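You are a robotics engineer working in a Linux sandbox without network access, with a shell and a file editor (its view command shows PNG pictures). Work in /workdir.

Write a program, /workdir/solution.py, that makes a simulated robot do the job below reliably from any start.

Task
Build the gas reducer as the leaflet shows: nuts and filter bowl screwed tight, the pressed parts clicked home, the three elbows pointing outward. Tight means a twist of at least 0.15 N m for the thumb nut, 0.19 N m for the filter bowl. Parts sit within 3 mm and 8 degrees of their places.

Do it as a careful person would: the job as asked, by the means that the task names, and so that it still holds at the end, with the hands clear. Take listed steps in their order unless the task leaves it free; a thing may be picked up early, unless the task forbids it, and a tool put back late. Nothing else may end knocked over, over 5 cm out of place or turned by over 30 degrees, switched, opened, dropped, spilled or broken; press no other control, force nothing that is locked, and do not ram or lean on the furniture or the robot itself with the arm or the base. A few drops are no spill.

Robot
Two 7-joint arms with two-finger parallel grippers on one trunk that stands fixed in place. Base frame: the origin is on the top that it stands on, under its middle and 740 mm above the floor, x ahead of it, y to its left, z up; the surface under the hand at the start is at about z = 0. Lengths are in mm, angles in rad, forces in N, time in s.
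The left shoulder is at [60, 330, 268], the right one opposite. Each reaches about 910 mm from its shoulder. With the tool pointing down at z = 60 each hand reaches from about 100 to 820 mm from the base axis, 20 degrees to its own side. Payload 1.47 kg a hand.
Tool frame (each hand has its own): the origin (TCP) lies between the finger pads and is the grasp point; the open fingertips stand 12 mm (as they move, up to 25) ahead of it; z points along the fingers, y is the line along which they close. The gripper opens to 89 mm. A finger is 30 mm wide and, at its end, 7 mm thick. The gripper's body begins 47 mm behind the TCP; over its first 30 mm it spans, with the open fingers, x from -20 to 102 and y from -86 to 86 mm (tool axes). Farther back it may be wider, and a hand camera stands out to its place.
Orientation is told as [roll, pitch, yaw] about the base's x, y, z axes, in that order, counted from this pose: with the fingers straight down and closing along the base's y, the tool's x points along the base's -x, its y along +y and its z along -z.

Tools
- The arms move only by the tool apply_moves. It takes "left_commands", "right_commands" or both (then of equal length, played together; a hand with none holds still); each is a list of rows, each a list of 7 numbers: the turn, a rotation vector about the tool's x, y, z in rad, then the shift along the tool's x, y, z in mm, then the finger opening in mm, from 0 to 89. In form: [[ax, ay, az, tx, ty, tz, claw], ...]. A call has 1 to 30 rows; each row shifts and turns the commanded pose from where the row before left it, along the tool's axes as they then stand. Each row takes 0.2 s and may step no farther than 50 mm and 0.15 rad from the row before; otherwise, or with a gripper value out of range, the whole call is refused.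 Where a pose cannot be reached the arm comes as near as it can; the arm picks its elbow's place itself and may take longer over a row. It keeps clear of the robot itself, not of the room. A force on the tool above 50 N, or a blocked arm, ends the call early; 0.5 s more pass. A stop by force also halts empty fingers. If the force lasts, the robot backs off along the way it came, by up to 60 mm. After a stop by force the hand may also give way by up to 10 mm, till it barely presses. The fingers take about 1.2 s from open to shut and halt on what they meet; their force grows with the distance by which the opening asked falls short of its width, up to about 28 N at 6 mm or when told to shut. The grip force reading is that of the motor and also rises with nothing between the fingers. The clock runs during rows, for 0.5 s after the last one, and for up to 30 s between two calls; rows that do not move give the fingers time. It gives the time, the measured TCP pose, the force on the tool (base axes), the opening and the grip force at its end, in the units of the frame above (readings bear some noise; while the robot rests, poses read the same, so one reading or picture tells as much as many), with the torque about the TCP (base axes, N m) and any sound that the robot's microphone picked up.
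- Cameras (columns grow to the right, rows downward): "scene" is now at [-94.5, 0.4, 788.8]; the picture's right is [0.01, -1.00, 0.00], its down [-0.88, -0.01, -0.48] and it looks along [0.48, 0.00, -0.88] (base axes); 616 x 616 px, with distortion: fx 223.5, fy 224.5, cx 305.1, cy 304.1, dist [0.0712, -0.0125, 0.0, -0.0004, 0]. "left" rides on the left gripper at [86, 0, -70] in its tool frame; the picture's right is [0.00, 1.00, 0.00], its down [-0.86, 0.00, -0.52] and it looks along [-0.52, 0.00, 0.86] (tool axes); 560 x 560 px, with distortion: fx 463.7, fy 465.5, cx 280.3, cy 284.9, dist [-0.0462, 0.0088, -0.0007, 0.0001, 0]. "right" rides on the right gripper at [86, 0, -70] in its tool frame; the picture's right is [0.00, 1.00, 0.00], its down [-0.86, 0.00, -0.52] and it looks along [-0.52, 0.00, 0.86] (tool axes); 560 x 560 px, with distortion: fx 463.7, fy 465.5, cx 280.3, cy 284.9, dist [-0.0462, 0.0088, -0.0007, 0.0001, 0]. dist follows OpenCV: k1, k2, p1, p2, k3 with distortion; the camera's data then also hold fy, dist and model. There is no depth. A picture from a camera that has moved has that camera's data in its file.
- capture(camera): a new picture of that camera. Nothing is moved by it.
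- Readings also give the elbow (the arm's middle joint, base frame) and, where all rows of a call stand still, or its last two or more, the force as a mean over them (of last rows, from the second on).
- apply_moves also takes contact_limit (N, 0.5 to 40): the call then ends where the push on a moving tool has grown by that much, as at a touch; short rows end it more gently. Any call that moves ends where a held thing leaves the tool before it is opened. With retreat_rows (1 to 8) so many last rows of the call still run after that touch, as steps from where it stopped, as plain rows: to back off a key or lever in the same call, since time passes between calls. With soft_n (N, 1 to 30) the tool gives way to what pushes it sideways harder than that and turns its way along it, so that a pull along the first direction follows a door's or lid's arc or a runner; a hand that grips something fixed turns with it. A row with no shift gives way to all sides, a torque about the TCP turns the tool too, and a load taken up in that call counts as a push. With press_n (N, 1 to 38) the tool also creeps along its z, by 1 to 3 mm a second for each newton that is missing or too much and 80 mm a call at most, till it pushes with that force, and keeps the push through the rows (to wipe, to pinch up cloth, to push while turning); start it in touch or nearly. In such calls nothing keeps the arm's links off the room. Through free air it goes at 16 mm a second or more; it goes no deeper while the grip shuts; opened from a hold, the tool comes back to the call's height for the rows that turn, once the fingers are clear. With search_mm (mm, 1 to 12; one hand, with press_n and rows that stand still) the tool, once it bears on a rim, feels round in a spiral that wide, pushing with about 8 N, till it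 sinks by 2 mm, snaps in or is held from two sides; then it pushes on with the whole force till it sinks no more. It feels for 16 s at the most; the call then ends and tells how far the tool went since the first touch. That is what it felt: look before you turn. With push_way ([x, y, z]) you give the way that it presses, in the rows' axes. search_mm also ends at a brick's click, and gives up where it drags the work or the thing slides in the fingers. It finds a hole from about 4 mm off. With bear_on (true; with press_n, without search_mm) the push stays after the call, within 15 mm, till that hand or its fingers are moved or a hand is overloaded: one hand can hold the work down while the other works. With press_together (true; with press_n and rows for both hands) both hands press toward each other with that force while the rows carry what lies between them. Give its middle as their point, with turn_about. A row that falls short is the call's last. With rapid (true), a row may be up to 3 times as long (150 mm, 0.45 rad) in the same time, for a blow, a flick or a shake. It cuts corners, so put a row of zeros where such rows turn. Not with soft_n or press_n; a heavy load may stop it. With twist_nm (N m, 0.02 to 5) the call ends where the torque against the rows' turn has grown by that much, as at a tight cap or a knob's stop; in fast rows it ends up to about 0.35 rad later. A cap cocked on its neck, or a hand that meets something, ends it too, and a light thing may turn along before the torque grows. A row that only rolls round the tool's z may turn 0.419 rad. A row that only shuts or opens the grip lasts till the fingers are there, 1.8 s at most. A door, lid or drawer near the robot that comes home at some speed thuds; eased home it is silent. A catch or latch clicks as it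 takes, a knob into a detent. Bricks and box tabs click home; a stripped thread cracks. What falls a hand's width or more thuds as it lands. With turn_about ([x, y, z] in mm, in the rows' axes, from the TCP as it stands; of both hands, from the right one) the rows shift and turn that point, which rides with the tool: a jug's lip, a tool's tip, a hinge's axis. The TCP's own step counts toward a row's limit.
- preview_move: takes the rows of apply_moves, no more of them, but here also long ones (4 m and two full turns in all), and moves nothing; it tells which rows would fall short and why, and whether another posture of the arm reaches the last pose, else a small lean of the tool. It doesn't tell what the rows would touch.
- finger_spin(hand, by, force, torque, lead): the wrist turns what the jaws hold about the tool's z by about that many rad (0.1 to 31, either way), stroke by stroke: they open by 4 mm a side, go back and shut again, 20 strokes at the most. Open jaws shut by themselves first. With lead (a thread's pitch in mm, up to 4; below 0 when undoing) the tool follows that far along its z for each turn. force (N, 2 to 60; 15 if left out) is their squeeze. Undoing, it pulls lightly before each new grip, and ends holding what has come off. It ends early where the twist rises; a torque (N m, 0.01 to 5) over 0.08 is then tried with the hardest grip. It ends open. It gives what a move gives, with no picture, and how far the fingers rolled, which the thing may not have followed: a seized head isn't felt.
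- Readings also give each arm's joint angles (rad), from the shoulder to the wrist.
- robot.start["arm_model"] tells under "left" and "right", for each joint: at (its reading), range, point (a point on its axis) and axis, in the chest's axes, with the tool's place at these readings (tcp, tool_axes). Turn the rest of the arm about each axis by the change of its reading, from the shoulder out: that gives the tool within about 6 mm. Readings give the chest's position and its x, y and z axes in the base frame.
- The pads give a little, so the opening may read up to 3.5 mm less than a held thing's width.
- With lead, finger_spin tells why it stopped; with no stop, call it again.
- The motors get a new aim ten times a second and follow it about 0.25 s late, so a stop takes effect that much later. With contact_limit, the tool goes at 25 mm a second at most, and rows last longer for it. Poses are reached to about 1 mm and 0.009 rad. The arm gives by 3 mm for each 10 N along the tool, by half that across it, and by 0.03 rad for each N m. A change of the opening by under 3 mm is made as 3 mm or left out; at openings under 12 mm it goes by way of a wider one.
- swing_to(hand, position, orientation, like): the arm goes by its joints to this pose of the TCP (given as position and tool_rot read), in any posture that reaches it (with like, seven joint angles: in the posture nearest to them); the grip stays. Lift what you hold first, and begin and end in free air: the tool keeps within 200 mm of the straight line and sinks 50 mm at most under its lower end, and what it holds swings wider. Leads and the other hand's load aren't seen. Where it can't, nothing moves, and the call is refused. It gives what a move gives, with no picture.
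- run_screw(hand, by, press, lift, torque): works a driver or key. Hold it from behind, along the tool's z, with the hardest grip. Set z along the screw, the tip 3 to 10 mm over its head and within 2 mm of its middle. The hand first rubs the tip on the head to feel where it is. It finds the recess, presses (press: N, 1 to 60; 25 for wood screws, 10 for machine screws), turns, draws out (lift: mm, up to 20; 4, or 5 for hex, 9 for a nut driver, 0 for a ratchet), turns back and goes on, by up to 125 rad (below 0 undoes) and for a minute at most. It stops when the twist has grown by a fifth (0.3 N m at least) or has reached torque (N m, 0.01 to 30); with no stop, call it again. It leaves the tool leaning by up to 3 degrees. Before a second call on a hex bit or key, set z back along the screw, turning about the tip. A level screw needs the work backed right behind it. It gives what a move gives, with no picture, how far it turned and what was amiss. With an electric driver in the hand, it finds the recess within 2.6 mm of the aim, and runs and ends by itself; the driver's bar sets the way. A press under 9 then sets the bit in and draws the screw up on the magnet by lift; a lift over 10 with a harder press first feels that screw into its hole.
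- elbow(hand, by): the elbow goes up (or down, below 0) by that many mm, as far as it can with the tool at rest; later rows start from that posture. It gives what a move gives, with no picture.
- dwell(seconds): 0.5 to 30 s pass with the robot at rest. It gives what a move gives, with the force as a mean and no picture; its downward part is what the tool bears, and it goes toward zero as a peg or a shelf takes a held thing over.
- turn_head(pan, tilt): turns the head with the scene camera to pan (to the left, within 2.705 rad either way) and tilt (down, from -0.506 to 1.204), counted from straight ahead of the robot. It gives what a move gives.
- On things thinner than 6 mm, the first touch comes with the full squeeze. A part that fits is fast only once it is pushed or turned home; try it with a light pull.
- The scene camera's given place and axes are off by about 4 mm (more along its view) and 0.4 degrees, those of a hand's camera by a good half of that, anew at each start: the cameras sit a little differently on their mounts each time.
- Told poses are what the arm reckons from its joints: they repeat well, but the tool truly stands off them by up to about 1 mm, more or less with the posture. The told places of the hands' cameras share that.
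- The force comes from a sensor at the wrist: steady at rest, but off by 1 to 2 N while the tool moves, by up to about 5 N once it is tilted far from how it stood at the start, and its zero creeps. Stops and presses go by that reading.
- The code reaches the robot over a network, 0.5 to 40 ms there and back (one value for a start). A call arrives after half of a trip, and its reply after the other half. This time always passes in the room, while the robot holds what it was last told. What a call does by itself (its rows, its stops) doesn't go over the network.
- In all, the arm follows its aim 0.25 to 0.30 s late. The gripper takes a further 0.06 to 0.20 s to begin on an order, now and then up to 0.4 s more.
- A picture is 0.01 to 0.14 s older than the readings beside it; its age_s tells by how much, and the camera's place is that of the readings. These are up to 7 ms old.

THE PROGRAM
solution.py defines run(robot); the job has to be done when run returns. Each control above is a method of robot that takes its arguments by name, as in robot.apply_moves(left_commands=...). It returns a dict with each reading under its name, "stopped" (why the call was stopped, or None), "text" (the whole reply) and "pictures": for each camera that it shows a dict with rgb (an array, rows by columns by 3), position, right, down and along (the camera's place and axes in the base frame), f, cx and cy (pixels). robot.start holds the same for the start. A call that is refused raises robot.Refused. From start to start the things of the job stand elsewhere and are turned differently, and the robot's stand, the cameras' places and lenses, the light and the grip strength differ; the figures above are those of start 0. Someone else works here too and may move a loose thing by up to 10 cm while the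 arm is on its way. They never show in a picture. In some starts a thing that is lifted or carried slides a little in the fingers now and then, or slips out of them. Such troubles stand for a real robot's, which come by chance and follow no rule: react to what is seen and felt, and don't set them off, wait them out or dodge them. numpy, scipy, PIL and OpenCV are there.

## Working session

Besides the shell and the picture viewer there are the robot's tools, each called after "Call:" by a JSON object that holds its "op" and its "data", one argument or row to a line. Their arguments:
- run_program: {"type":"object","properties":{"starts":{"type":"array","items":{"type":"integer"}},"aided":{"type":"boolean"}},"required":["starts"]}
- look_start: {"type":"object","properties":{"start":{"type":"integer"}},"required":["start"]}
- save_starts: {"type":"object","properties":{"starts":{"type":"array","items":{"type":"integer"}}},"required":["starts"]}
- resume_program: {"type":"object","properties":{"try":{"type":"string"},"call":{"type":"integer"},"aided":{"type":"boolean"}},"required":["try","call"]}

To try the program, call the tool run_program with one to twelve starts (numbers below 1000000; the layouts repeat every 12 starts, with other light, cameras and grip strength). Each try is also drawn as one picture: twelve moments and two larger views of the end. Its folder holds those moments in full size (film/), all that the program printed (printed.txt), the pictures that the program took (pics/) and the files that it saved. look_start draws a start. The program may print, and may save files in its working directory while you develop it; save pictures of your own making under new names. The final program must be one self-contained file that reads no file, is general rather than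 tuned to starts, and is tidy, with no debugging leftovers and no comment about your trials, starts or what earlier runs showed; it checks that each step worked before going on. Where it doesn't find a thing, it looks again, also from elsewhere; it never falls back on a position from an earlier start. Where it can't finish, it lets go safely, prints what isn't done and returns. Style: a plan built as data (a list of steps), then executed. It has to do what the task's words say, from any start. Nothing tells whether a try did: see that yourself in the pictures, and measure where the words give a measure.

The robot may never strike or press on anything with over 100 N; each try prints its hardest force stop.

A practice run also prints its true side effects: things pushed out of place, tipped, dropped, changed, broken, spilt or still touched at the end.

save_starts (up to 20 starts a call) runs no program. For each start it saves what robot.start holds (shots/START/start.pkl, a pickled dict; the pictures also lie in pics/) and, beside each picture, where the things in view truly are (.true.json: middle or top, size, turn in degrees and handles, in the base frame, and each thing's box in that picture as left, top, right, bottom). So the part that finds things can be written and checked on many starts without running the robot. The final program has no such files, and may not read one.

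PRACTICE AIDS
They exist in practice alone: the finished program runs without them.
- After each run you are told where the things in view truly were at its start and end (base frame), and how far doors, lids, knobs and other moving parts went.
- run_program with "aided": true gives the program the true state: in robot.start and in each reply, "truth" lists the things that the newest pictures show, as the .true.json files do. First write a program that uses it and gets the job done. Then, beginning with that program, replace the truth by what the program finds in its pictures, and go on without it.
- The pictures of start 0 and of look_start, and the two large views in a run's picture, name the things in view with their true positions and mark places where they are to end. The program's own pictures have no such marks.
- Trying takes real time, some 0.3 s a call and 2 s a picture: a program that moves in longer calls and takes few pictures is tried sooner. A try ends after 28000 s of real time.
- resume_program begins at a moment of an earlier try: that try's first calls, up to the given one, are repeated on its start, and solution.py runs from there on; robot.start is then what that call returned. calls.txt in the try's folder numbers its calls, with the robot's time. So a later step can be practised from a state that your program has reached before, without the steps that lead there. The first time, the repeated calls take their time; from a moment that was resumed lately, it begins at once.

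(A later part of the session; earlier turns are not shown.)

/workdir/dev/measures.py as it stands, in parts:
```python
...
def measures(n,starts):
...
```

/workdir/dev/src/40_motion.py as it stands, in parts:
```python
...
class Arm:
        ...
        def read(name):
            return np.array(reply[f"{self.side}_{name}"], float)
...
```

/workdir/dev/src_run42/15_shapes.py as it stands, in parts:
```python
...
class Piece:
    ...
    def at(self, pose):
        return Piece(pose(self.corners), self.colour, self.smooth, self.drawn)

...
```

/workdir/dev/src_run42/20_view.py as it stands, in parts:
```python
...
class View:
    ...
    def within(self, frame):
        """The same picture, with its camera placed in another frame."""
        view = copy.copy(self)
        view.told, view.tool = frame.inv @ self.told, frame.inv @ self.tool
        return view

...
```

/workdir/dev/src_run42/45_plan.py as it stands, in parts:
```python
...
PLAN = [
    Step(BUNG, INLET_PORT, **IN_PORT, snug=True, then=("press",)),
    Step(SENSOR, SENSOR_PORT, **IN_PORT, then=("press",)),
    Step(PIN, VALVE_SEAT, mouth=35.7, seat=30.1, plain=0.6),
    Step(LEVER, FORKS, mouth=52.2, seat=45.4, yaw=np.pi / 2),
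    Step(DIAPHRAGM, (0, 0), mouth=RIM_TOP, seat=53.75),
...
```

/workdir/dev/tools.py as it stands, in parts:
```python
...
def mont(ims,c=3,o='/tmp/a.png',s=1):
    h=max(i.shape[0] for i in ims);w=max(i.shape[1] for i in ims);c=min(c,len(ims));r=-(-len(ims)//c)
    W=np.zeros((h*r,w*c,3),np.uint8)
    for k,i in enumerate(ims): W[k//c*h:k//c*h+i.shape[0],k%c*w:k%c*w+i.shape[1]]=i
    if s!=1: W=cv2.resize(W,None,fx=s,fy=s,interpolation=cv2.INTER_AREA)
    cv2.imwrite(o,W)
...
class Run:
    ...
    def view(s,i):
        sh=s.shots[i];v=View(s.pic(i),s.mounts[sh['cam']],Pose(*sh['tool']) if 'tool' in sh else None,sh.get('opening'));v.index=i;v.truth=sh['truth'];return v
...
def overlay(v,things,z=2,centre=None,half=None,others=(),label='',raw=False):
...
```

```bash
cd /workdir; cat dev/src/60_job.py
```

```text
# ---------------------------------------------------------------- handling parts

TILTS = (0.0, 0.3, -0.3, 0.45, -0.45, 0.6, -0.6, 0.8, 0.95, 1.08)
SLACKS = (9.0, 5.5, 3.2)  # by how much the fingers open to let go, as the room allows
HIGHEST_RELEASE = 5.0  # over the table, where a tilted hand can't get lower with a part that it has turned over


@dataclass
class Grasp:
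    tool: Pose
    pinch: Pinch
    tilt: float
    aside: float
    cramped: bool  # close to the robot, a tilted hand holds back a little and comes and goes aslant
    opening: float = 0.0

    def above(self, by):
        return self.tool.raised(by).shifted(-1.3 * by * self.cramped * self.tool.axis * (1, 1, 0))

    @property
    def headroom(self):
        return max(45.0, TRAVEL_HEIGHT + 3 - lowest(placed(hand_balls(round(self.opening)), self.tool)))

    @property
    def lifted(self):
        return self.above(TRAVEL_HEIGHT + 3)


def grasp_at(pose, pinch, yaw, tilt, aside, cramped=False):
    """The grasp whose pads reach down past the pinch's middle with their end or, if tilted, with a corner."""
    middle = pose(pinch.middle)
    depth = min(pinch.depth * (1 if abs(pose.axis[2]) > 0.9 else 1.2), middle[2] - 1.6)
    from_side = min(15.0, depth * (0.85 if cramped else 0.5) / max(abs(np.sin(tilt)), 1e-6))
    from_end = (depth - from_side * abs(np.sin(tilt))) / np.cos(tilt)
    R = attitude(yaw, tilt)
    on_pad = vec((from_side - 15) * np.sign(tilt) + aside, 0, tip_reach(pinch.width) - from_end)
    return Grasp(Pose(middle - R @ on_pad, R), pinch, tilt, aside, cramped)


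def grasps(pinches, pose, tilts, cramped=False):
    for pinch in pinches:
        if pinch.way is None and abs(pose.axis[2]) > 0.95:
            ways = yaws(24)
        else:
            way = unit(pose.R @ pinch.way if pinch.way else np.cross(pose.axis, EZ))
            ways = yaws(2) + heading(way) - np.pi / 2 if abs(way[2]) < 0.45 else ()
        for yaw, tilt, aside in itertools.product(ways, tilts, {pinch.aside, -pinch.aside}):
            if not (tilt and aside):
                yield grasp_at(pose, pinch, yaw, tilt, aside, cramped and abs(tilt) < 0.7)


def squared(held, pinch):
    """The part's pose in the hand once the pads have closed on it."""
    way = held.R @ pinch.way if pinch.way else EY - held.axis * held.axis[1]
    middle = held(pinch.middle)
    return held.turned(rotvec(swing(way, EY * np.sign(way[1]))), middle).shifted(-EY * middle[1])


def seen_in_hand(kind, pose, view):
    """A held part's pose, corrected a little, or a lot where the picture shows that it has slid or rolled."""
    middle, pivot = pose(kind.shape.middle), view.tool.R[:, 1]
    sight = unit(middle - view.pose.p)
    own = unit(pose.axis - pivot * (pose.axis @ pivot)) if kind.folds else view.tool.axis
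    axes = np.c_[np.cross(pivot, own), pivot, own]
    firm = fit(kind.shape, pose, [view], (1, 1, 1, 0.004, 0.015, 0.008 * bool(kind.folds)), (5, 3, 2), axes=axes)
    guesses = [pose]
    if firm.score < 0.6:
        turns = [0 * own, 0.2 * pivot, -0.2 * pivot] + [own * angle for angle in (-0.2, -0.1, 0.1, 0.2) if kind.folds]
        guesses = [pose.turned(by, middle).raised(-drop) for by in turns for drop in (0, 3, 7)]
    slid = best_fit(fit(kind.shape, guess, [view], (2, 1, 2, 0.02, 0.07, 0.07 * bool(kind.folds)), (10, 6, 4, 3, 2),
                        axes=axes) for guess in guesses)
    change = rotvec(slid.pose.R @ firm.pose.R.T)
    moved = norm(np.cross(slid.pose(kind.shape.middle) - firm.pose(kind.shape.middle), sight))
    moved += norm(change) * kind.shape.radius
    for f in firm, slid: dbg('hold', (f.pose(kind.shape.middle) - middle) @ view.tool.R, rotvec(f.pose.R @ pose.R.T) @ axes * 57.3, round(f.score, 2))
    if moved > 1 and slid.score > firm.score + max(0.1, 0.7 * norm(change)):
        dbg('slid')
        return slid.pose
    return firm.pose.shifted(sight * (sight @ (middle - firm.pose(kind.shape.middle))))


def room_to_open(tool, width, slack, things):
    """The gap round a hand that lets go here; the palm is to keep farther off than the fingers."""
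    balls = placed(np.r_[hand_balls(round(width)), hand_balls(round(width + slack))], tool)
    fingers, palm = balls[balls[:, 3] < 8], balls[balls[:, 3] > 8]
    return min(clearance(fingers, things, 5), lowest(fingers) + 1, clearance(palm, things, 10) - 5, lowest(palm) - 5)


def shortfall(tool, width):
    """By how much a hand has to stay above this pose to keep off the table."""
    balls = placed(hand_balls(round(width)), tool)
    return max(0.0, 0.5 - lowest(balls), 8 - lowest(balls[balls[:, 3] > 8]))


def eased(shape, goal, tool, width):
    """The change to both poses that keeps the hand off the table, and its price: the part may lean a little, to
    settle when it is let go, and stay higher by what is still lacking."""
    upward = unit(np.cross(tool.axis, -EZ))
    for lean in (0, 0.15, 0.3):
        change = shape.resting(turn(upward * lean) @ goal.R, goal(shape.middle)) @ goal.inv if lean else Pose()
        lift = shortfall(change @ tool, width)
        if lift < 1.5:
            break
    return change.raised(lift), 5 * lean + lift if lift < HIGHEST_RELEASE else np.inf


@dataclass
class Move:
    arm: Arm
    grasp: Grasp
    goal: Pose  # of the part
    rise: float  # from how far above the goal it comes straight down
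    price: float
    effort: float
    path: list = None


@dataclass
class Sweep:
    """Tool poses that an empty hand is to go through, coming down on the first."""
    tools: list
    opening: float
    price: float = 0.0
    bearing: bool = False  # whether it presses down as it goes


@lru_cache(maxsize=None)
def fingertips():
    """Sweeps along x that begin with a fingertip at the origin and nothing lower, and the hand's balls for each."""
    sweeps = []
    for yaw, tilt, lean, opening, side, x in itertools.product(yaws(12), (0, 0.5, -0.5, 0.9), (0, 0.2, -0.2, 0.5, -0.5),
                                                               (0, 40, 80), (-1, 1), (0, -11.8, 11.8)):
        R = attitude(yaw, tilt) @ turn(EX * lean)
        tool = Pose(-R @ vec(x, side * (opening / 2 + 3.3), tip_reach(opening) - 3.2), R)
        if lowest(placed(hand_balls(opening), tool)) > -4:
            aslant = 4 * abs(tilt) + 6 * abs(lean) + 2 * abs(np.sin(2 * yaw))
            off_front = (abs(x * np.sin(yaw)) + x * np.cos(yaw)) / 8 - 2 * side * np.sin(yaw)
            sweeps.append(Sweep([tool], opening, aslant + off_front))
    sweeps.sort(key=lambda sweep: sweep.price)
    return sweeps, np.array([placed(hand_balls(sweep.opening), *sweep.tools) for sweep in sweeps])


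def roomy(hands, picks, frame, tree, gap):
    """Those picked rows of balls that, set in the frame, keep the gap from the tree's points."""
    for radius in np.unique(hands[0, :, 3]):
        centres = frame(hands[picks][:, hands[0, :, 3] == radius, :3])
        picks = picks[np.isinf(tree.query(centres, distance_upper_bound=radius + gap)[0]).all(1)]
    return picks


class Hands(Bench):
    """Picking parts up, carrying them and putting them down."""

    def options(self, part, goals, rise, tilts, things):
        """Moves of the part to one of the (price, pose) goals with room and reach at both ends, the handiest first."""
        kind, ends, options = part.kind, {}, []
        cramped = clearance(placed(kind.shape.balls, part.pose), self.trunk, 40) < 40
        pinches = kind.pinches + kind.makeshifts * (kind in self.upset)
        for grasp in grasps(pinches, part.pose, tilts, cramped):
            width = grasp.pinch.width
            for grasp.opening in (width + 14, width + 8):
                balls = placed(hand_balls(round(grasp.opening)), *map(grasp.above, (0, 12, 30, 60)))
                room = clearance(balls, things, 7)
                if room > 4:
                    break
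            if room < 1.5 or lowest(balls[balls[:, 3] > 8]) < 6 or clearance(balls, [part.thing], 1) < 0.5:
                continue
            in_part = squared(grasp.tool.inv @ part.pose, grasp.pinch).inv
            first_price = 4 / room + (grasp.opening < width + 10) * 0.5
            first_price += pinches.index(grasp.pinch) + 5 * (grasp.pinch not in kind.pinches)
            starts = [(arm, self.effort(arm, grasp.tool),
                       self.staleness(arm, grasp.tool) + 0.6 * (arm not in self.busy)) for arm in self.arms]
            for price, goal in goals:
                tool = goal @ in_part
                lean = angle_between(tool.axis, -EZ)
                if lean > 1.0:
                    continue
                key = (*tool.p.round(), *tool.R[:, 1:].ravel().round(2), width)
                if key not in ends:
                    change, extra = eased(kind.shape, goal, tool, width)
                    room = room_to_open(change @ tool, width, SLACKS[-1], things) if extra < np.inf else 0
                    ends[key] = change, extra, room, [self.effort(arm, tool) for arm in self.arms]
                change, extra, room, efforts = ends[key]
                if room > 0.3:
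                    price += 8 / (room + 0.5) + 4 * (grasp.tilt ** 2 + 1.5 * lean ** 2) + 1.5 * (lean > 0.1) + extra
                    price += first_price + norm(rotvec(tool.R @ grasp.tool.R.T)) / 5
                    goal, tool = change @ goal, change @ tool
                    options += [(Move(arm, grasp, goal, rise, price + bother + a + b, a + b), tool, key)
                                for (arm, a, bother), b in zip(starts, efforts)]
        known = {}
        for move, tool, key in sorted(options, key=lambda option: option[0].price):
            grasp, chain = move.grasp, move.arm.chain
            for name, poses in ((id(grasp), (grasp.tool, grasp.lifted)), (key, (tool, tool.raised(rise)))):
                if (chain, name) not in known:
                    known[chain, name] = all(chain.reaches(pose, things) for pose in poses)
                if not known[chain, name]:
                    break
            else:
                yield move, tool

    def choose(self, part, goals, rise, tilts=TILTS, easy=False):
        """The handiest move whose whole path is open; with easy, only one that strains no arm."""
        things, failed = self.things(without=part), []
        for move, tool in self.options(part, goals, rise, tilts, things):
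            arm, grasp = move.arm, move.grasp
            if len(failed) > 30:
                break
            alike = sum(other is arm and norm(rotvec(R.T @ grasp.tool.R)) < 0.28 for other, R in failed)
            if alike >= 3 or easy and move.effort > 5:
                continue
            failed.append((arm, grasp.tool.R))
            loaded = np.r_[hand_balls(round(grasp.pinch.width)), placed(part.kind.shape.balls, tool.inv @ move.goal)]
            there = next(arm.routes(grasp.above(grasp.headroom), self.things(), (grasp.tool, grasp.lifted)), None)
            back = there and next(arm.routes(tool.raised(rise), things, [tool], (grasp.lifted, there[2]), loaded), None)
            if back and not (easy and max(Chain.sprawl(there[2]), Chain.sprawl(back[2])) > 0.8):
                self.use(arm)
                if arm.permits(there[0], [grasp.tool]) and arm.permits(there[0], [grasp.lifted], *back[:2]):
                    move.path = there[0]
                    dbg('move', arm.side, 'yaw', round(grasp.tool.yaw, 2), 'tilt', grasp.tilt, 'open', grasp.opening, 'to', move.goal.p.round(), 'yaw', round(tool.yaw, 2), 'tries', len(failed), 'price', round(move.price, 1), 'effort', round(move.effort, 1), 'sprawl', round(Chain.sprawl(there[2]), 2), round(Chain.sprawl(back[2]), 2))
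                    return move
        dbg('no move', len(failed))
        return None

    def still_there(self, part, pose, view, reaches):
        """The part's pose as this picture has it, provided that nobody has moved it."""
        seen = refit(part.kind, pose, [view], reaches, self.things(without=part))
        worth, shown = self.scan(view).worth(part.kind.shape, seen.pose)
        dbg('there', seen.pose.p - pose.p, round(seen.score, 2), round(worth / max(shown, 1), 2))
        on_body = pose(part.kind.shape.corners)[:, 2].min() > 25
        if seen.score < (0.3 if worth > 0.25 * shown or on_body else 0.55) or norm(seen.pose.p - pose.p) > 5:
            raise Trouble(f"the {part.kind.name} is no longer where it was")
        return seen.pose

    def pick(self, part, move):
        """Takes the part and lifts it. If it turns out to lie the other way up, it is left, and False returned."""
        arm, grasp, kind, others = move.arm, move.grasp, part.kind, self.things(without=part)
        self.tried.append((arm, grasp.tool))
        arm.claw = grasp.opening
        arm.travel(move.path, rest=3)
        above = arm.look()
        rocking = 0.003 if abs(part.pose.axis[2]) > 0.999 else 0.08
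        pose = self.still_there(part, part.pose, above, (12, 8, 5, 3, 2))
        pose = refit(kind, pose, [above, part.view], (5, 3, 2), others, rocking).pose
        pose = refit(kind, pose, [above], (3, 2), others).pose
        alike = [other.tool for other in grasps([grasp.pinch], pose, [grasp.tilt], grasp.cramped)
                 if other.aside == grasp.aside]
        tool = grasp.tool = min(alike, key=lambda other: norm(other.R - grasp.tool.R), default=grasp.tool)
        arm.line(grasp.above(grasp.headroom - 10))
        if arm.line(tool, rest=3, contact_limit=6)["stopped"] and arm.pose.p[2] > tool.p[2] + 1.5:
            raise Trouble(f"the fingers met something over the {kind.name}")
        between = arm.look()
        freedom = vec(3, 3, 0.5 + 10 * rocking, rocking, rocking, 0.05 if kind.folds or rocking > 0.01 else 0)
        if (kind.lies or kind in self.upset) and not kind.reversible:
            over = other_way_up(kind, pose, [part.view, above, between], freedom + (0, 0, 0.5, 0, 0, 0), others)
            if over:
                part.pose = over
                arm.line(grasp.above(grasp.headroom), rest=2)
                return False
        self.still_there(part, pose, between, (8, 5, 3, 2))
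        pose = fit(kind.shape, pose, [above, between], freedom, (5, 3, 2, 2), others).pose
        dbg('between', pose(kind.shape.middle), 'up', pose.R[2], 'off', arm.pose.p - tool.p)
        held = squared(arm.pose.inv @ pose, grasp.pinch)
        arm.grip(grasp.pinch.width - grasp.pinch.squeeze)
        dbg('width', round(arm.width - grasp.pinch.width, 1))
        if not -3.2 < arm.width - grasp.pinch.width < 4.8:
            arm.grip(grasp.opening)
            raise Trouble(f"the fingers did not close on the {kind.name} as they should")
        if pose.p[2] > 25 and arm.line(arm.aim.raised(15), contact_limit=35)["stopped"]:
            arm.grip(grasp.opening)
            raise Trouble(f"the {kind.name} does not come free of the body")
        self.loose.remove(part)
        arm.load = Part(kind, held)
        self.carry(arm, straight(arm.aim, grasp.lifted, step=20), rest=0)
        return True

    def carry(self, arm, path, rest=3):
        name, width = arm.load.kind.name, arm.width
        try:
            arm.travel(path, rest)
        except Trouble:
            if arm.load:
                raise
        if not arm.load or arm.width < width - 4:
            arm.load = None
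            raise Trouble(f"the {name} slipped out of the fingers")

    def bring(self, arm, goal, rise):
        """Carries the held part to rise above the goal and sees how it sits in the fingers there."""
        tool = goal @ arm.load.pose.inv
        path = arm.route(tool.raised(rise), self.things(), [tool])
        if not path:
            self.park(arm)
            self.use(arm)
            path = arm.load and arm.route(tool.raised(rise), self.things(), [tool])
        if not path:
            raise Trouble("the part could not be brought to its place")
        self.carry(arm, path)
        view = arm.look()
        arm.load.pose = arm.pose.inv @ seen_in_hand(arm.load.kind, arm.pose @ arm.load.pose, view)
        return view

    def let_go(self, arm):
        """Opens the fingers and lifts them off; returns where the part was left."""
        part, things = Part(arm.load.kind, arm.pose @ arm.load.pose), self.things()
        slack = next((s for s in SLACKS if room_to_open(arm.pose, arm.width, s, things) > 2), SLACKS[-1])
        arm.grip(arm.width + slack)
        arm.load = None
        rows = arm.rows([arm.aim.raised(up) for up in (5, 12, 24, 38, 52)]) + arm.still(1)
        arm.claw = min(89.0, arm.claw + 20)
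        arm.send(rows + arm.still(3))
        return part

    def free_spots(self, part):
        """Places on the table with room round them, the roomiest in both arms' reach first."""
        things, spots = self.things(without=part), []
        for x, y in itertools.product(range(165, 481, 35), range(-450, 451, 35)):
            spot = vec(x, y + self.body.p[1], 0)
            room = clearance(np.array([(*spot[:2], 8, 0)]), things, 130)
            reach = [norm(spot - arm.chain.foot) for arm in self.arms]
            if room > part.kind.shape.radius + 22 and cv2.pointPolygonTest(self.outline, tuple(spot[:2]), True) > 90:
                spots.append((min(abs(r - 450) for r in reach) / 3 + max(0, max(reach) - 680) / 3 - room, spot))
        chosen = []
        for _, spot in sorted(spots, key=first):
            if all(norm(spot - other) > 90 for other in chosen):
                chosen.append(spot)
        return chosen[:6]

    def set_down(self, arm, goal):
        self.bring(arm, goal, TRAVEL_HEIGHT + 3)
        tool = goal @ arm.load.pose.inv
        arm.line(Pose((*tool.p[:2], arm.aim.p[2]), tool.R))
        if arm.line(tool.raised(4), contact_limit=5)["stopped"]:
            raise Trouble("something is in the way on the table")
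        arm.feel(tool.raised(-5))
        if arm.load:
            part = self.let_go(arm)
            self.loose.append(Part(part.kind, part.pose, {part.kind: 1.0}))

    def put_aside(self, arm):
        """Lays what the hand holds on the table, the way up that comes easiest."""
        load, things, options = arm.load, self.things(), []
        for rank, spot in enumerate(self.free_spots(load)):
            for rest, spin, yaw in itertools.product(load.kind.rests, yaws(load.kind.folds or 24), yaws(8)):
                goal = load.kind.shape.resting(turn(EZ * yaw) @ rest @ turn(EZ * spin), spot)
                tool = goal @ load.pose.inv
                lean = angle_between(tool.axis, -EZ)
                if lean < 1.2 and abs(tool.R[2, 1]) < 0.3 and (not spin or abs(rest[2, 2]) < 0.99):
                    change, extra = eased(load.kind.shape, goal, tool, arm.width)
                    price = self.effort(arm, tool) + lean + rank / 2 + 2 * (not load.kind.usual(rest))
                    options.append((price + min(extra, 20) / 3 + 3 * abs(tool.R[2, 1]), change @ goal, change @ tool))
        for _, goal, tool in sorted(options, key=first)[:60]:
            if (room_to_open(tool, arm.width, SLACKS[-1], things) > 0 and arm.chain.reaches(tool, things)
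                    and arm.route(tool.raised(TRAVEL_HEIGHT + 3), things, [tool], tries=2)):
                return self.set_down(arm, goal)
        raise Trouble(f"there is no place to put the {load.kind.name} down")

    def layings(self, part, rests, aims):
        """Priced poses on free spots with the part on one of these rests, from which it can go on to aims(pose)."""
        kind, things, goals = part.kind, self.things(without=part), []
        for (rank, spot), rest in itertools.product(enumerate(self.free_spots(part)), rests):
            plain = abs(rest[2, 2]) > 0.95 and not kind.folds
            for yaw in yaws(1 if plain else 8):
                goal = kind.shape.resting(turn(EZ * yaw) @ rest, spot)
                onward = aims and next(self.options(Part(kind, goal), *aims(goal), things), None)
                if (onward or not aims) and norm(spot - part.middle) + 60 * norm(goal.axis - part.pose.axis) > 50:
                    price = rank / 3 + (onward[0].price + onward[0].effort if onward else 0)
                    goals.append([(price, goal.turned(EZ * spin, spot)) for spin in yaws(12 if plain else 1)])
        return sum(sorted(goals, key=lambda alike: alike[0][0])[:16 if aims else 48], [])

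    def detour(self, part, aims):
        """A move after which the part can go to its aims(pose); else one that raises it, or lets it be raised."""
        kind, now = part.kind, part.kind.rest_like(part.pose.R)
        better = [rest for rest in kind.rests
                  if rest[2, 2] > now[2, 2] + 0.2 and (kind.usual(rest) or abs(rest[2, 2]) < 0.1)][:3]

        def raised(pose):
            turns = [turn(EZ * yaw) @ rest for rest in better for yaw in yaws(8)]
            return [(0, kind.shape.resting(R, pose.p)) for R in turns], TRAVEL_HEIGHT + 3, TILTS

        for rests, onward in (([now] + better, aims), (better, None), ([now], raised)):
            goals = self.layings(part, rests, onward)
            move = goals and self.choose(part, goals, TRAVEL_HEIGHT + 3)
            if move:
                return move
        return None

    def stand_over(self, sweeps, without, frame=Pose()):
        """Brings a hand over the start of the handiest of the sweeps; returns that arm and that sweep."""
        things, options = self.things(without), []
        for sweep in sweeps:
            tools = [frame @ tool for tool in sweep.tools]
            balls = hand_balls(round(sweep.opening))
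            hover = tools[0].raised(max(45.0, TRAVEL_HEIGHT + 3 - lowest(placed(balls, tools[0]))))
            swept = placed(balls, *tools, tools[0].raised(8), tools[0].raised(20), hover)
            room = min(clearance(swept, things, 6), lowest(swept))
            for arm in self.arms if room > 0.8 else ():
                price = sweep.price + self.effort(arm, tools[0]) + self.effort(arm, tools[-1]) + 4 / room
                price += self.staleness(arm, hover) + (arm not in self.busy) + abs(wrap(hover.yaw - arm.pose.yaw)) / 3
                options.append((price, arm, sweep, hover, tools))
        in_reach = (option for option in sorted(options, key=first) if option[1].chain.reaches(option[4][0], things))
        for _, arm, sweep, hover, tools in itertools.islice(in_reach, 24):
            if self.go(arm, hover, tools):
                return arm, sweep
        raise Trouble(f"the {without.kind.name} cannot be reached from above")

    def nudges(self, part):
        """Sweeps of a fingertip that move a part into the open, from behind it or bearing on its top."""
        skin, foot = part.pose(part.kind.shape.tree.data), part.pose(part.kind.shape.weight_centre) * (1, 1, 0)
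        low, top, lengths = skin[:, 2].min(), skin[:, 2].max(), np.arange(0, 49, 4)
        points = np.vstack([pose(shape.tree.data) for shape, pose in self.things(without=part)])
        walls = cKDTree(points[(points[:, 2] > low + 4) & (points[:, 2] < top + 50), :2])
        around, itself, (sweeps, hands) = cKDTree(points), cKDTree(skin), fingertips()
        core, ways = 0.7 * (skin[::7] - foot)[:, None, :2], []
        for angle in yaws(24):
            track = (foot + np.outer(lengths, toward(angle)))[:, :2]
            blocked = np.maximum.accumulate((walls.query(track + core)[0] < 1).mean(0))
            ways.append((walls.query(track[blocked <= blocked[0]])[0].clip(0, 60), angle))
        for gaps, angle in sorted(ways, key=lambda way: way[0].sum())[-8:]:
            frame = flat_pose(*foot, angle)
            local = frame.inv(skin)
            starts = [(12, local[local[:, 2] > top - 1].mean(0) + 4 * EZ, True)]
            starts += [(abs(off) / 2 + (z - low) / 4, vec(local[local[:, 2] > z - 3, 0].min() - 6, off, z), False)
                       for off in (0, -4, 4) for z in (low + 6, top - 1)]
            for price, start, bearing in starts:
                frames = [frame @ Pose(start + EX * length) for length in lengths]
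                picks = roomy(hands, np.arange(len(hands)), frames[0].raised(2 * bearing), itself, 1.5)
                for count, gap in enumerate(gaps, 1):
                    picks = roomy(hands, picks, frames[count - 1], around, 0.8)[:80]
                    gain = count + 4 * np.sqrt([gap, gaps[-1]]).sum()
                    for sweep in (sweeps[i] for i in picks[:20] if count in (4, 6, 9, 13)):
                        crosswise = 5 * bearing * abs(sweep.tools[0].R[0, 1])
                        yield Sweep([there @ sweep.tools[0] for there in frames[:count]], sweep.opening,
                                    price + sweep.price + crosswise - gain, bearing)

    def nudge_clear(self, part):
        """Moves a part away from what it lies against."""
        arm, sweep = self.stand_over(self.nudges(part), part)
        seen = self.still_there(part, part.pose, arm.look(), (12, 8, 5, 3, 2))
        start = sweep.tools[0].shifted(seen(part.kind.shape.middle) - part.middle)
        shift = sweep.tools[-1].p - sweep.tools[0].p
        dbg('nudge', arm.side, sweep.opening, sweep.bearing, start.p, round(start.yaw, 2), start.axis, shift)
        arm.grip(sweep.opening)
        stopped = arm.line(start.raised(5 * sweep.bearing), step=2.5, rest=2, contact_limit=4)["stopped"]
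        if not sweep.bearing and not stopped:
            arm.line(start.shifted(shift), step=2, rest=2, contact_limit=6)
            arm.line(arm.aim.shifted(unit(shift) * -3))
        elif sweep.bearing and arm.feel(start.raised(-4)):
            rows = arm.rows(straight(arm.aim, arm.aim.shifted(shift), 2))
            arm.send(arm.still(4) + rows + arm.still(2), press_n=4, push_way=(-arm.pose.R[2]).tolist())
            arm.relax()
        part.pose = part.pose.shifted((arm.pose.p - start.p) * (1, 1, 0))
        arm.rise(TRAVEL_HEIGHT, rest=2)
```

```bash
cd /workdir; cat dev/tools.py; cat dev/hues.py; ls runs/042_start106 runs/042_start106/pics | head -30; cat runs/042_start106/pics/043_*.json
```

```text
import glob,pickle,sys,os,json,time
for _f in sorted(glob.glob('/workdir/dev/src/*.py')): exec(compile(open(_f).read(),_f,'exec'))
np.set_printoptions(precision=2,suppress=True,linewidth=170)
def load(f): return pickle.load(open(f,'rb'))
def campose(d):
    U,_,V=np.linalg.svd(np.array([d['right'],d['down'],d['along']]).T); return Pose(d['position'],U@V)
def Kof(d): return np.array([[d['f'],0,d['cx']],[0,d['fy'],d['cy']],[0,0,1]])
def proj(d,P,corr=None):
    C=campose(d) if corr is None else campose(d)@corr
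    X=C.inv(np.reshape(P,(-1,3)));x,y=X[:,0]/X[:,2],X[:,1]/X[:,2];k1,k2,p1,p2,k3=d['dist'];r=x*x+y*y;g=1+r*(k1+r*(k2+r*k3))
    return np.c_[d['f']*(x*g+2*p1*x*y+p2*(r+2*x*x))+d['cx'],d['fy']*(y*g+p1*(r+2*y*y)+2*p2*x*y)+d['cy']]
def ortho(d,o,ex,ey,xr,yr,s=6,step=10,corr=None,gamma=1,label=''):
    xs=np.arange(xr[0],xr[1],1/s);ys=np.arange(yr[1],yr[0],-1/s);X,Y=np.meshgrid(xs,ys)
    uv=proj(d,o+X[...,None]*ex+Y[...,None]*ey,corr).reshape(*X.shape,2).astype(np.float32)
    im=cv2.remap(np.ascontiguousarray(d['rgb'][...,::-1]),uv[...,0],uv[...,1],cv2.INTER_CUBIC)
    im=(255*(im/255.)**gamma).astype(np.uint8);ov=im.copy()
    for x in np.arange(np.ceil(xr[0]/step)*step,xr[1],step): c=int(round((x-xr[0])*s));cv2.line(ov,(c,0),(c,9999),(255,255,0),1)
    for y in np.arange(np.ceil(yr[0]/step)*step,yr[1],step): c=int(round((yr[1]-y)*s));cv2.line(ov,(0,c),(9999,c),(255,255,0),1)
    im=cv2.addWeighted(im,.7,ov,.3,0)
    for x in np.arange(np.ceil(xr[0]/step)*step,xr[1],step): cv2.putText(im,'%g'%x,(int((x-xr[0])*s)+1,im.shape[0]-3),0,.38,(0,0,255),1)
    for y in np.arange(np.ceil(yr[0]/step)*step,yr[1],step): cv2.putText(im,'%g'%y,(1,int((yr[1]-y)*s)-1),0,.38,(0,0,255),1)
    cv2.putText(im,label,(40,14),0,.5,(0,255,255),1)
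    return im
def mont(ims,c=3,o='/tmp/a.png',s=1):
    h=max(i.shape[0] for i in ims);w=max(i.shape[1] for i in ims);c=min(c,len(ims));r=-(-len(ims)//c)
    W=np.zeros((h*r,w*c,3),np.uint8)
    for k,i in enumerate(ims): W[k//c*h:k//c*h+i.shape[0],k%c*w:k%c*w+i.shape[1]]=i
    if s!=1: W=cv2.resize(W,None,fx=s,fy=s,interpolation=cv2.INTER_AREA)
    cv2.imwrite(o,W)
def toolpose(st,h): return Pose(st[h+'_position'],Rotation.from_euler('xyz',st[h+'_tool_rot']).as_matrix()@DOWN)
def rundir(n,start=None):
    return sorted(glob.glob(f'/workdir/runs/{int(n):03d}_start{"*" if start is None else start}'))[0]
class Run:
    def __init__(s,n,start=None):
        s.dir=rundir(n,start); s.shots=load(s.dir+'/shots.pkl')
        s.files=sorted((f for f in glob.glob(s.dir+'/pics/*.png') if not os.path.basename(f).startswith('000_')),key=lambda f:int(os.path.basename(f).split('_')[0]))
        s.files=s.files[len(s.files)-len(s.shots):]
        s.mounts={h:Mount() for h in('left','right','scene')}
        for sh in s.shots:
            if 'mount' in sh: s.mounts[sh['cam']].error=Pose(*sh['mount']);s.mounts[sh['cam']].zoom=sh.get('zoom',1)
    def pic(s,i):
        d=json.load(open(s.files[i][:-3]+'json'));d['rgb']=cv2.imread(s.files[i])[...,::-1];return d
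    def view(s,i):
        sh=s.shots[i];v=View(s.pic(i),s.mounts[sh['cam']],Pose(*sh['tool']) if 'tool' in sh else None,sh.get('opening'));v.index=i;v.truth=sh['truth'];return v
    def show(s,idx,c=4,sc=.7,o='/tmp/a.png',crop=None,z=1):
        ims=[]
        for i in idx:
            im=cv2.imread(s.files[i])
            if s.shots[i]['cam']!='scene': im=im[::-1,::-1]
            if crop: im=im[crop[1]:crop[3],crop[0]:crop[2]]
            im=cv2.resize(np.ascontiguousarray(im),None,fx=sc,fy=sc,interpolation=cv2.INTER_AREA if sc<1 else cv2.INTER_CUBIC)
            cv2.putText(im,f"{i} {s.shots[i].get('by','')}",(3,14),0,.5,(0,255,255),1);ims.append(im)
        mont(ims,c,o)
def overlay(v,things,z=2,centre=None,half=None,others=(),label='',raw=False):
    im=v.rgb[...,::-1]
    o=np.zeros(2)
    if centre is not None:
        c=v.project(np.array([centre]))[0];o=np.round(c-half);im=cv2.warpAffine(im,np.array([[1,0,-o[0]],[0,1,-o[1]]]),(2*half,2*half))
    im=cv2.resize(np.ascontiguousarray(im),None,fx=z,fy=z,interpolation=cv2.INTER_CUBIC)
    im=(255*(im/255.)**.8).astype(np.uint8)
    for k,(sh,po) in enumerate([] if raw else things):
        i=v.contour(sh,po,[t for j,t in enumerate(things) if j!=k]+list(others))
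        for u in ((v.project(po(sh.points[i]))-o+.5)*z-.5).round().astype(int):
            if 0<=u[0]<im.shape[1] and 0<=u[1]<im.shape[0]: im[u[1]:u[1]+1+(z>1),u[0]:u[0]+1+(z>1)]=[(0,255,0),(255,0,255),(255,255,0)][k%3]
    if v.tool: im=np.ascontiguousarray(im[::-1,::-1])
    cv2.putText(im,label,(3,14),0,.45,(0,0,0),3);cv2.putText(im,label,(3,14),0,.45,(0,255,255),1)
    return im
def vortho(r,i,*a,**k):
    m=r.mounts[r.shots[i]['cam']];d=r.pic(i);return ortho(d,*a,corr=m.error,**k)
def fitparams(make,par,groups,free,reaches=(4,3,2,2),prior=.02):
    """groups: list of (views,pose,others). Fits the named shape parameters."""
    global spread
    par=dict(par);sp=spread
    for reach in reaches:
        log=[]
        def rec(a,b,s):
            p,o,l=sp(a,b,s);log.append((o,((p-a[o])*(b-a)[o]).sum(1)/((b-a)[o]**2).sum(1),l));return p,o,l
        spread=rec;sh=make(**par)
        D=[]
        for k in free:
            it=iter(log)
            def rep(a,b,s):
                o,t,l=next(it);return a[o]+(b-a)[o]*t[:,None],o,l
            spread=rep;D.append((make(**{**par,k:par[k]+.01}).points-sh.points)/.01)
        spread=sp;Js=[];rs=[];ws=[]
        for views,pose,others in groups:
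            for v in views:
                i=v.contour(sh,pose,others);m=v.match(sh,pose,i,reach);r=m.misses(pose,Pose());P=m.points;J=[]
                for d in D: m.points=P+d[i]*.01;J.append((m.misses(pose,Pose())-r)/.01)
                Js.append(np.array(J).T);rs.append(r);ws.append(m.trust*m.lengths)
        J=np.vstack(Js);r=np.concatenate(rs);w0=np.concatenate(ws);left=r
        for _ in range(4):
            w=w0/(1+(left/(.35*reach))**2)**2;st=-np.linalg.solve((J.T*w)@J+np.eye(len(free))*prior*100,(J.T*w)@r);left=r+J@st
        for k,s in zip(free,st): par[k]=round(par[k]+float(s),2)
    return par
def cal0(r):
    B,M=load('/workdir/dev/cal0z.pkl')
    for h in M: r.mounts[h].error=Pose(*M[h][:2])
    return r
KN={k.name:k for k in list(globals().values()) if isinstance(k,Kind)};KN['reducer cover']=COVER
def truths(r):
    T=[]
    for sh in r.shots:
        for t in sh['truth'] or []:
            if not any(t['name']==u['name'] and norm(np.subtract(t['centre'],u['centre']))<5 for u in T): T.append(t)
    return T
class FakeRobot:
    class Refused(Exception): pass
    def __init__(s,start): s.start=start
def jobof(n,start):
    S=load(rundir(n,start)+'/state.pkl');j=Job(FakeRobot(S['start']));j.outline=S['outline']
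    j.fixtures={globals()[k]:Pose(*v) for k,v in S['fixtures'].items()}
    j.loose=[Part(KN[k],Pose(*p),{KN[k]:1.},w) for k,p,w in S['loose']];return j
def near(r,xy,lo=0,hi=9999,n=4,name=None):
    c=[]
    for i,sh in enumerate(r.shots):
        if 'tool' in sh and lo<=i<=hi:
            T=Pose(*sh['tool']); d=np.subtract(xy,T(LENS_PLACE))
            if angle_between(d,T.R@LENS_WAY)<0.4: c.append((round(norm(d)),i))
    return sorted(c)[:n]
def after(run,st,text,k=0):
    import re
    L=open(rundir(run,st)+'/log.txt').read().split(text)[k+1]
    return int(re.search(r'-> #(\d+)',L).group(1))
exec(open('/workdir/dev/tools.py').read()); exec(open('/workdir/dev/measures.py').read())
def dbg(*a): pass
def hue(view, shape, pose, others):
    points, normals, colours, areas = shape.patches
    areas = areas * (unit(pose.inv(view.pose.p) - points) * normals).sum(1)
    shown = areas > 0
    shown[shown] = view.sees(pose(points[shown]), [(shape, pose), *others])
    pixels = view.project(pose(points[shown]))
    g = sum(view.sample(view.likeness(name), pixels) * (colours[shown] == k) for k, name in enumerate(shape.palette))
    return float(g @ areas[shown]) / max(1,areas[shown].sum())
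if __name__=='__main__':
  n=int(sys.argv[1]); M=measures(n,list(map(int,sys.argv[2].split(',')))); R={}; out={}; prev=None
  for m in M:
    st=PLAN[m['k']]
    r=R.get(m['start']) or Run(n,m['start']); R={m['start']:r}
    j=Job.__new__(Job); j.built={d:d.at(d.seat) for d in PLAN[:m['k']]}; j.upset=set()
    others=[(BODY,Pose())]+[(d.kind.shape,p) for d,p in j.built.items()]
    if m['after']=='set':
      for tag,mm in (('there',m),('absent',prev)):
        if mm and mm['start']==m['start']:
            v=r.view(mm['shot']).within(mm['body']); f=j.measure(st,[v],st.yaw+m['yaw']/57.3)
            if f.shown>50: out.setdefault((st.kind.name,tag),[]).append(f"{f.score:.2f}/{hue(v,st.kind.shape,f.pose,others):.2f}".replace('0.','.'))
    prev=m
  pickle.dump(out,open(sys.argv[3],'wb'))
runs/042_start106:
calls.txt
film
film.png
pics
printed.txt
solution.py

runs/042_start106/pics:
000_left.json
000_left.png
000_right.json
000_right.png
000_scene.json
000_scene.png
010_scene.json
010_scene.png
014_left.json
014_left.png
017_left.json
017_left.png
021_left.json
021_left.png
028_right.json
028_right.png
031_right.json
031_right.png
035_right.json
035_right.png
038_right.jsoncat: 'runs/042_start106/pics/043_*.json': No such file or directory
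```

```bash
cd /workdir; cat dev/measures.py; cat dev/harness.py; cat dev/build.sh; ls runs | wc -l; for d in runs/*; do n=$(ls $d/pics 2>/dev/null | wc -l); if [ $n -gt 10 ]; then echo -n "$(basename $d):$n:$(ls $d/shots.pkl 2>/dev/null | wc -l) "; fi; done; grep -n "PIN" dev/src/30_models.py; grep -n "VALVE_SEAT" dev/src/30_models.py
```

```text
"""Collects the examine pictures of a run: (start, step index, shot, body pose, logged measure)."""
import re
def measures(n,starts):
    out=[]
    for s in starts:
        L=open(rundir(n,s)+'/log.txt').read().split('\n'); k=-1; name=None; failed=False; shot=None; body=None; last=None
        for l in L:
            if l.startswith('## ====='):
                nm=l[9:]
                if not (nm==name and failed): k+=1
                name=nm; failed=False; last='set'
            elif name and l.startswith('## '+name+':') and 'over its place' not in l: failed=True
            elif 'capture' in l and '-> #' in l: shot=int(l.split('-> #')[1].split()[0])
            elif l.startswith('## body'):
                v=list(map(float,re.findall(r'-?\d+\.?\d*(?:e[-+]\d+)?',l)))
                if v[4]>.35 and v[5]>400: body=flat_pose(*v[:4])
            elif l.startswith('## pressed'): last='press'
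            elif l.startswith('## spun'): last='screw'
            elif l.startswith('## measure'):
                v=list(map(float,re.findall(r'-?\d+\.?\d*(?:e[-+]\d+)?',l)))
                out.append(dict(start=s,k=k,shot=shot,body=body,nv=int(v[0]),off=v[1:4],yaw=v[6],score=v[7],after=last)); 
                if last=='set': last='point'
    return out


# ================= development harness (not part of the final program)
import pickle as _pk, time as _tm, sys as _sys
np.set_printoptions(precision=2, suppress=True, linewidth=170)
class _Tap:
    def __init__(s, robot):
        s._r = robot; s.start = robot.start; s.Refused = robot.Refused; s.n = 0; s.shots = []; s.f = open('log.txt', 'w'); s.truth = {}; s.t0=_tm.time(); s.wait=0
    def __getattr__(s, name):
        fn = getattr(s._r, name)
        def call(**kw):
            short = {k: (v if not k.endswith('commands') else (len(v), np.round(np.sum(v, 0)[:6], 2).tolist(), v[-1][6])) for k, v in kw.items()}
            t=_tm.time()
            try: r = fn(**kw)
            except s.Refused as e:
                s.f.write(f'REFUSED {name} {short} {e}\n'); raise
            finally: s.wait+=_tm.time()-t
            s.n += 1
            h = kw.get('hand') or next((k[:-9] for k in kw if k.endswith('_commands')), None)
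            extra = [l for l in r['text'].split('\n') if not l.startswith(('left_', 'right_', 'time', 'chest', 'head', 'left joints', 'right joints'))]
            st = ''
            if h and h + '_position' in r:
                st = ' '.join(str(r[h + '_' + k]).replace(' ', '') for k in ('position', 'tool_rot', 'wrist_force', 'moment', 'grip_width', 'grip_force')) + ' q' + str(np.round(r[h + '_joint angles'], 1).tolist()).replace(' ', '')
            if name == 'capture': st = f'#{len(s.shots)}'; extra = []; s.shots.append(dict(n=s.n, cam=kw['camera'], truth=r.get('truth')))
            s.f.write(f"{s.n} t{r.get('time')} {name} {str(short).replace(' ','').replace('_commands','')} -> {st} {' | '.join(extra)}\n"); s.f.flush()
            return r
        return call
_TAP = None
_look = Arm.look
def _look2(self):
    v = _look(self); v.index = len(_TAP.shots) - 1; v.truth = _TAP.shots[-1]['truth']
    _TAP.shots[-1].update(tool=(self.pose.p, self.pose.R), opening=self.width, q=self.q, mount=(self.mount.error.p, self.mount.error.R), by=_sys._getframe(1).f_code.co_name)
    return v
Arm.look = _look2
_prepare = Job.prepare
def _prepare2(self):
    _prepare(self); P = lambda p: (p.p, p.R)
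    _pk.dump(dict(start={k: v for k, v in self.robot.start.items() if k != 'pictures'}, outline=self.outline, fixtures={n: P(self.fixtures[s]) for n, s in (('BODY', BODY), ('BLOCK', BLOCK), ('LEAFLET', LEAFLET)) if s in self.fixtures},
                  loose=[(p.kind.name, P(p.pose), p.whole) for p in self.loose]), open('state.pkl', 'wb'))
Job.prepare = _prepare2
_print = print
def print(*a, quiet=False, sep=" "):
    if _TAP: _TAP.f.write('## ' + ' '.join(map(str, a)) + '\n'); _TAP.f.flush()
    if not quiet: _print(*a, sep=sep)
def dbg(*a): print(*a, quiet=True)
_inner = run
def run(robot):
    global _TAP
    _TAP = _Tap(robot)
    try: _inner(_TAP)
    finally:
        _pk.dump(_TAP.shots, open('shots.pkl', 'wb')); print(f'real {_tm.time()-_TAP.t0:.0f}s, in calls {_TAP.wait:.0f}s, pictures {len(_TAP.shots)}')
#!/bin/bash
# build.sh [experiment.py]: development build with the logging harness
cd /workdir; cat dev/src/*.py $1 dev/harness.py > solution.py; python3 -m py_compile solution.py
149
037_start84:470:1 037_start85:394:1 037_start86:332:1 037_start87:302:1 037_start88:450:1 037_start89:702:1 037_start90:340:1 037_start91:296:1 037_start92:320:1 037_start93:330:1 037_start94:350:1 037_start95:304:1 039_start82:68:1 039_start94:56:1 040_start70:56:1 040_start94:52:1 041_start82:298:1 041_start94:310:1 042_start100:470:0 042_start101:358:0 042_start102:376:0 042_start103:286:0 042_start104:352:0 042_start105:336:0 042_start106:240:0 042_start107:300:0 042_start96:378:0 042_start97:360:0 042_start98:474:0 042_start99:386:0 127:PIN = Kind("valve pin", Shape(rod("black", 5.3, 0, 1.7), rod("brass", 5.85, 1.7, 14.3, bevel=0.8)),
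155:ELBOW_PINCHES = [Pinch((0, 0, 24), 18.2, 10, (0, 1, 0)), Pinch((10.55, 0, 23.5), 39.3, 7, (1, 0, 0)),
157:GAS_ELBOW = Kind("gas elbow", elbow("brass", 5.35), ELBOW_PINCHES, folds=1, lies=True)
158:WATER_ELBOW = Kind("water elbow", elbow("black", 6.65), ELBOW_PINCHES, folds=1, lies=True)
159:KINDS = (BUNG, SENSOR, PIN, LEVER, DIAPHRAGM, SPRING, SPRING_SEAT, COVER, NUT, CAP, ELEMENT, MAGNET, BOWL,
7:VALVE_SEAT, FORKS, FILTER_POST = (0.0, 16.9), (0.0, -12.0), (0.0, 87.4)
20:    lathe("brass", [(11.85, 30.1), (11.85, 35.7), (7.7, 35.7), (6.45, 34.2), (6.45, 30.1)], *VALVE_SEAT),
```

```bash
cd /workdir; cat > /tmp/p1.py <<'EOF'
exec(open('/workdir/dev/tools.py').read()); exec(open('/workdir/dev/measures.py').read())
def dbg(*a): pass
M=measures(37,range(84,96)); ims=[]; prev=None; data=[]
st=PLAN[2]
for m in M:
    if m['k']==2 and m['after']=='set':
        r=Run(37,m['start'])
        for tag,mm in (('there',m),('absent',prev)):
            v=r.view(mm['shot']).within(mm['body'])
            ims.append(overlay(v,[],3,st.at(38).p,40,label=f"{m['start']} {tag}",raw=True))
    prev=m
mont(ims,6,'/tmp/a.png')
EOF
python3 /tmp/p1.py; grep -n "capture" runs/042_start106/calls.txt | sed -n 38,52p
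```

```text
173:173 344.8 s capture
176:176 350.6 s capture
181:181 362.6 s capture
188:188 378.3 s capture
191:191 382.4 s capture
196:196 389.8 s capture
202:202 401.9 s capture
205:205 405.7 s capture
208:208 413.0 s capture
214:214 426.9 s capture
217:217 433.4 s capture
220:220 442.0 s capture
223:223 445.8 s capture
226:226 449.5 s capture
232:232 462.0 s capture
```

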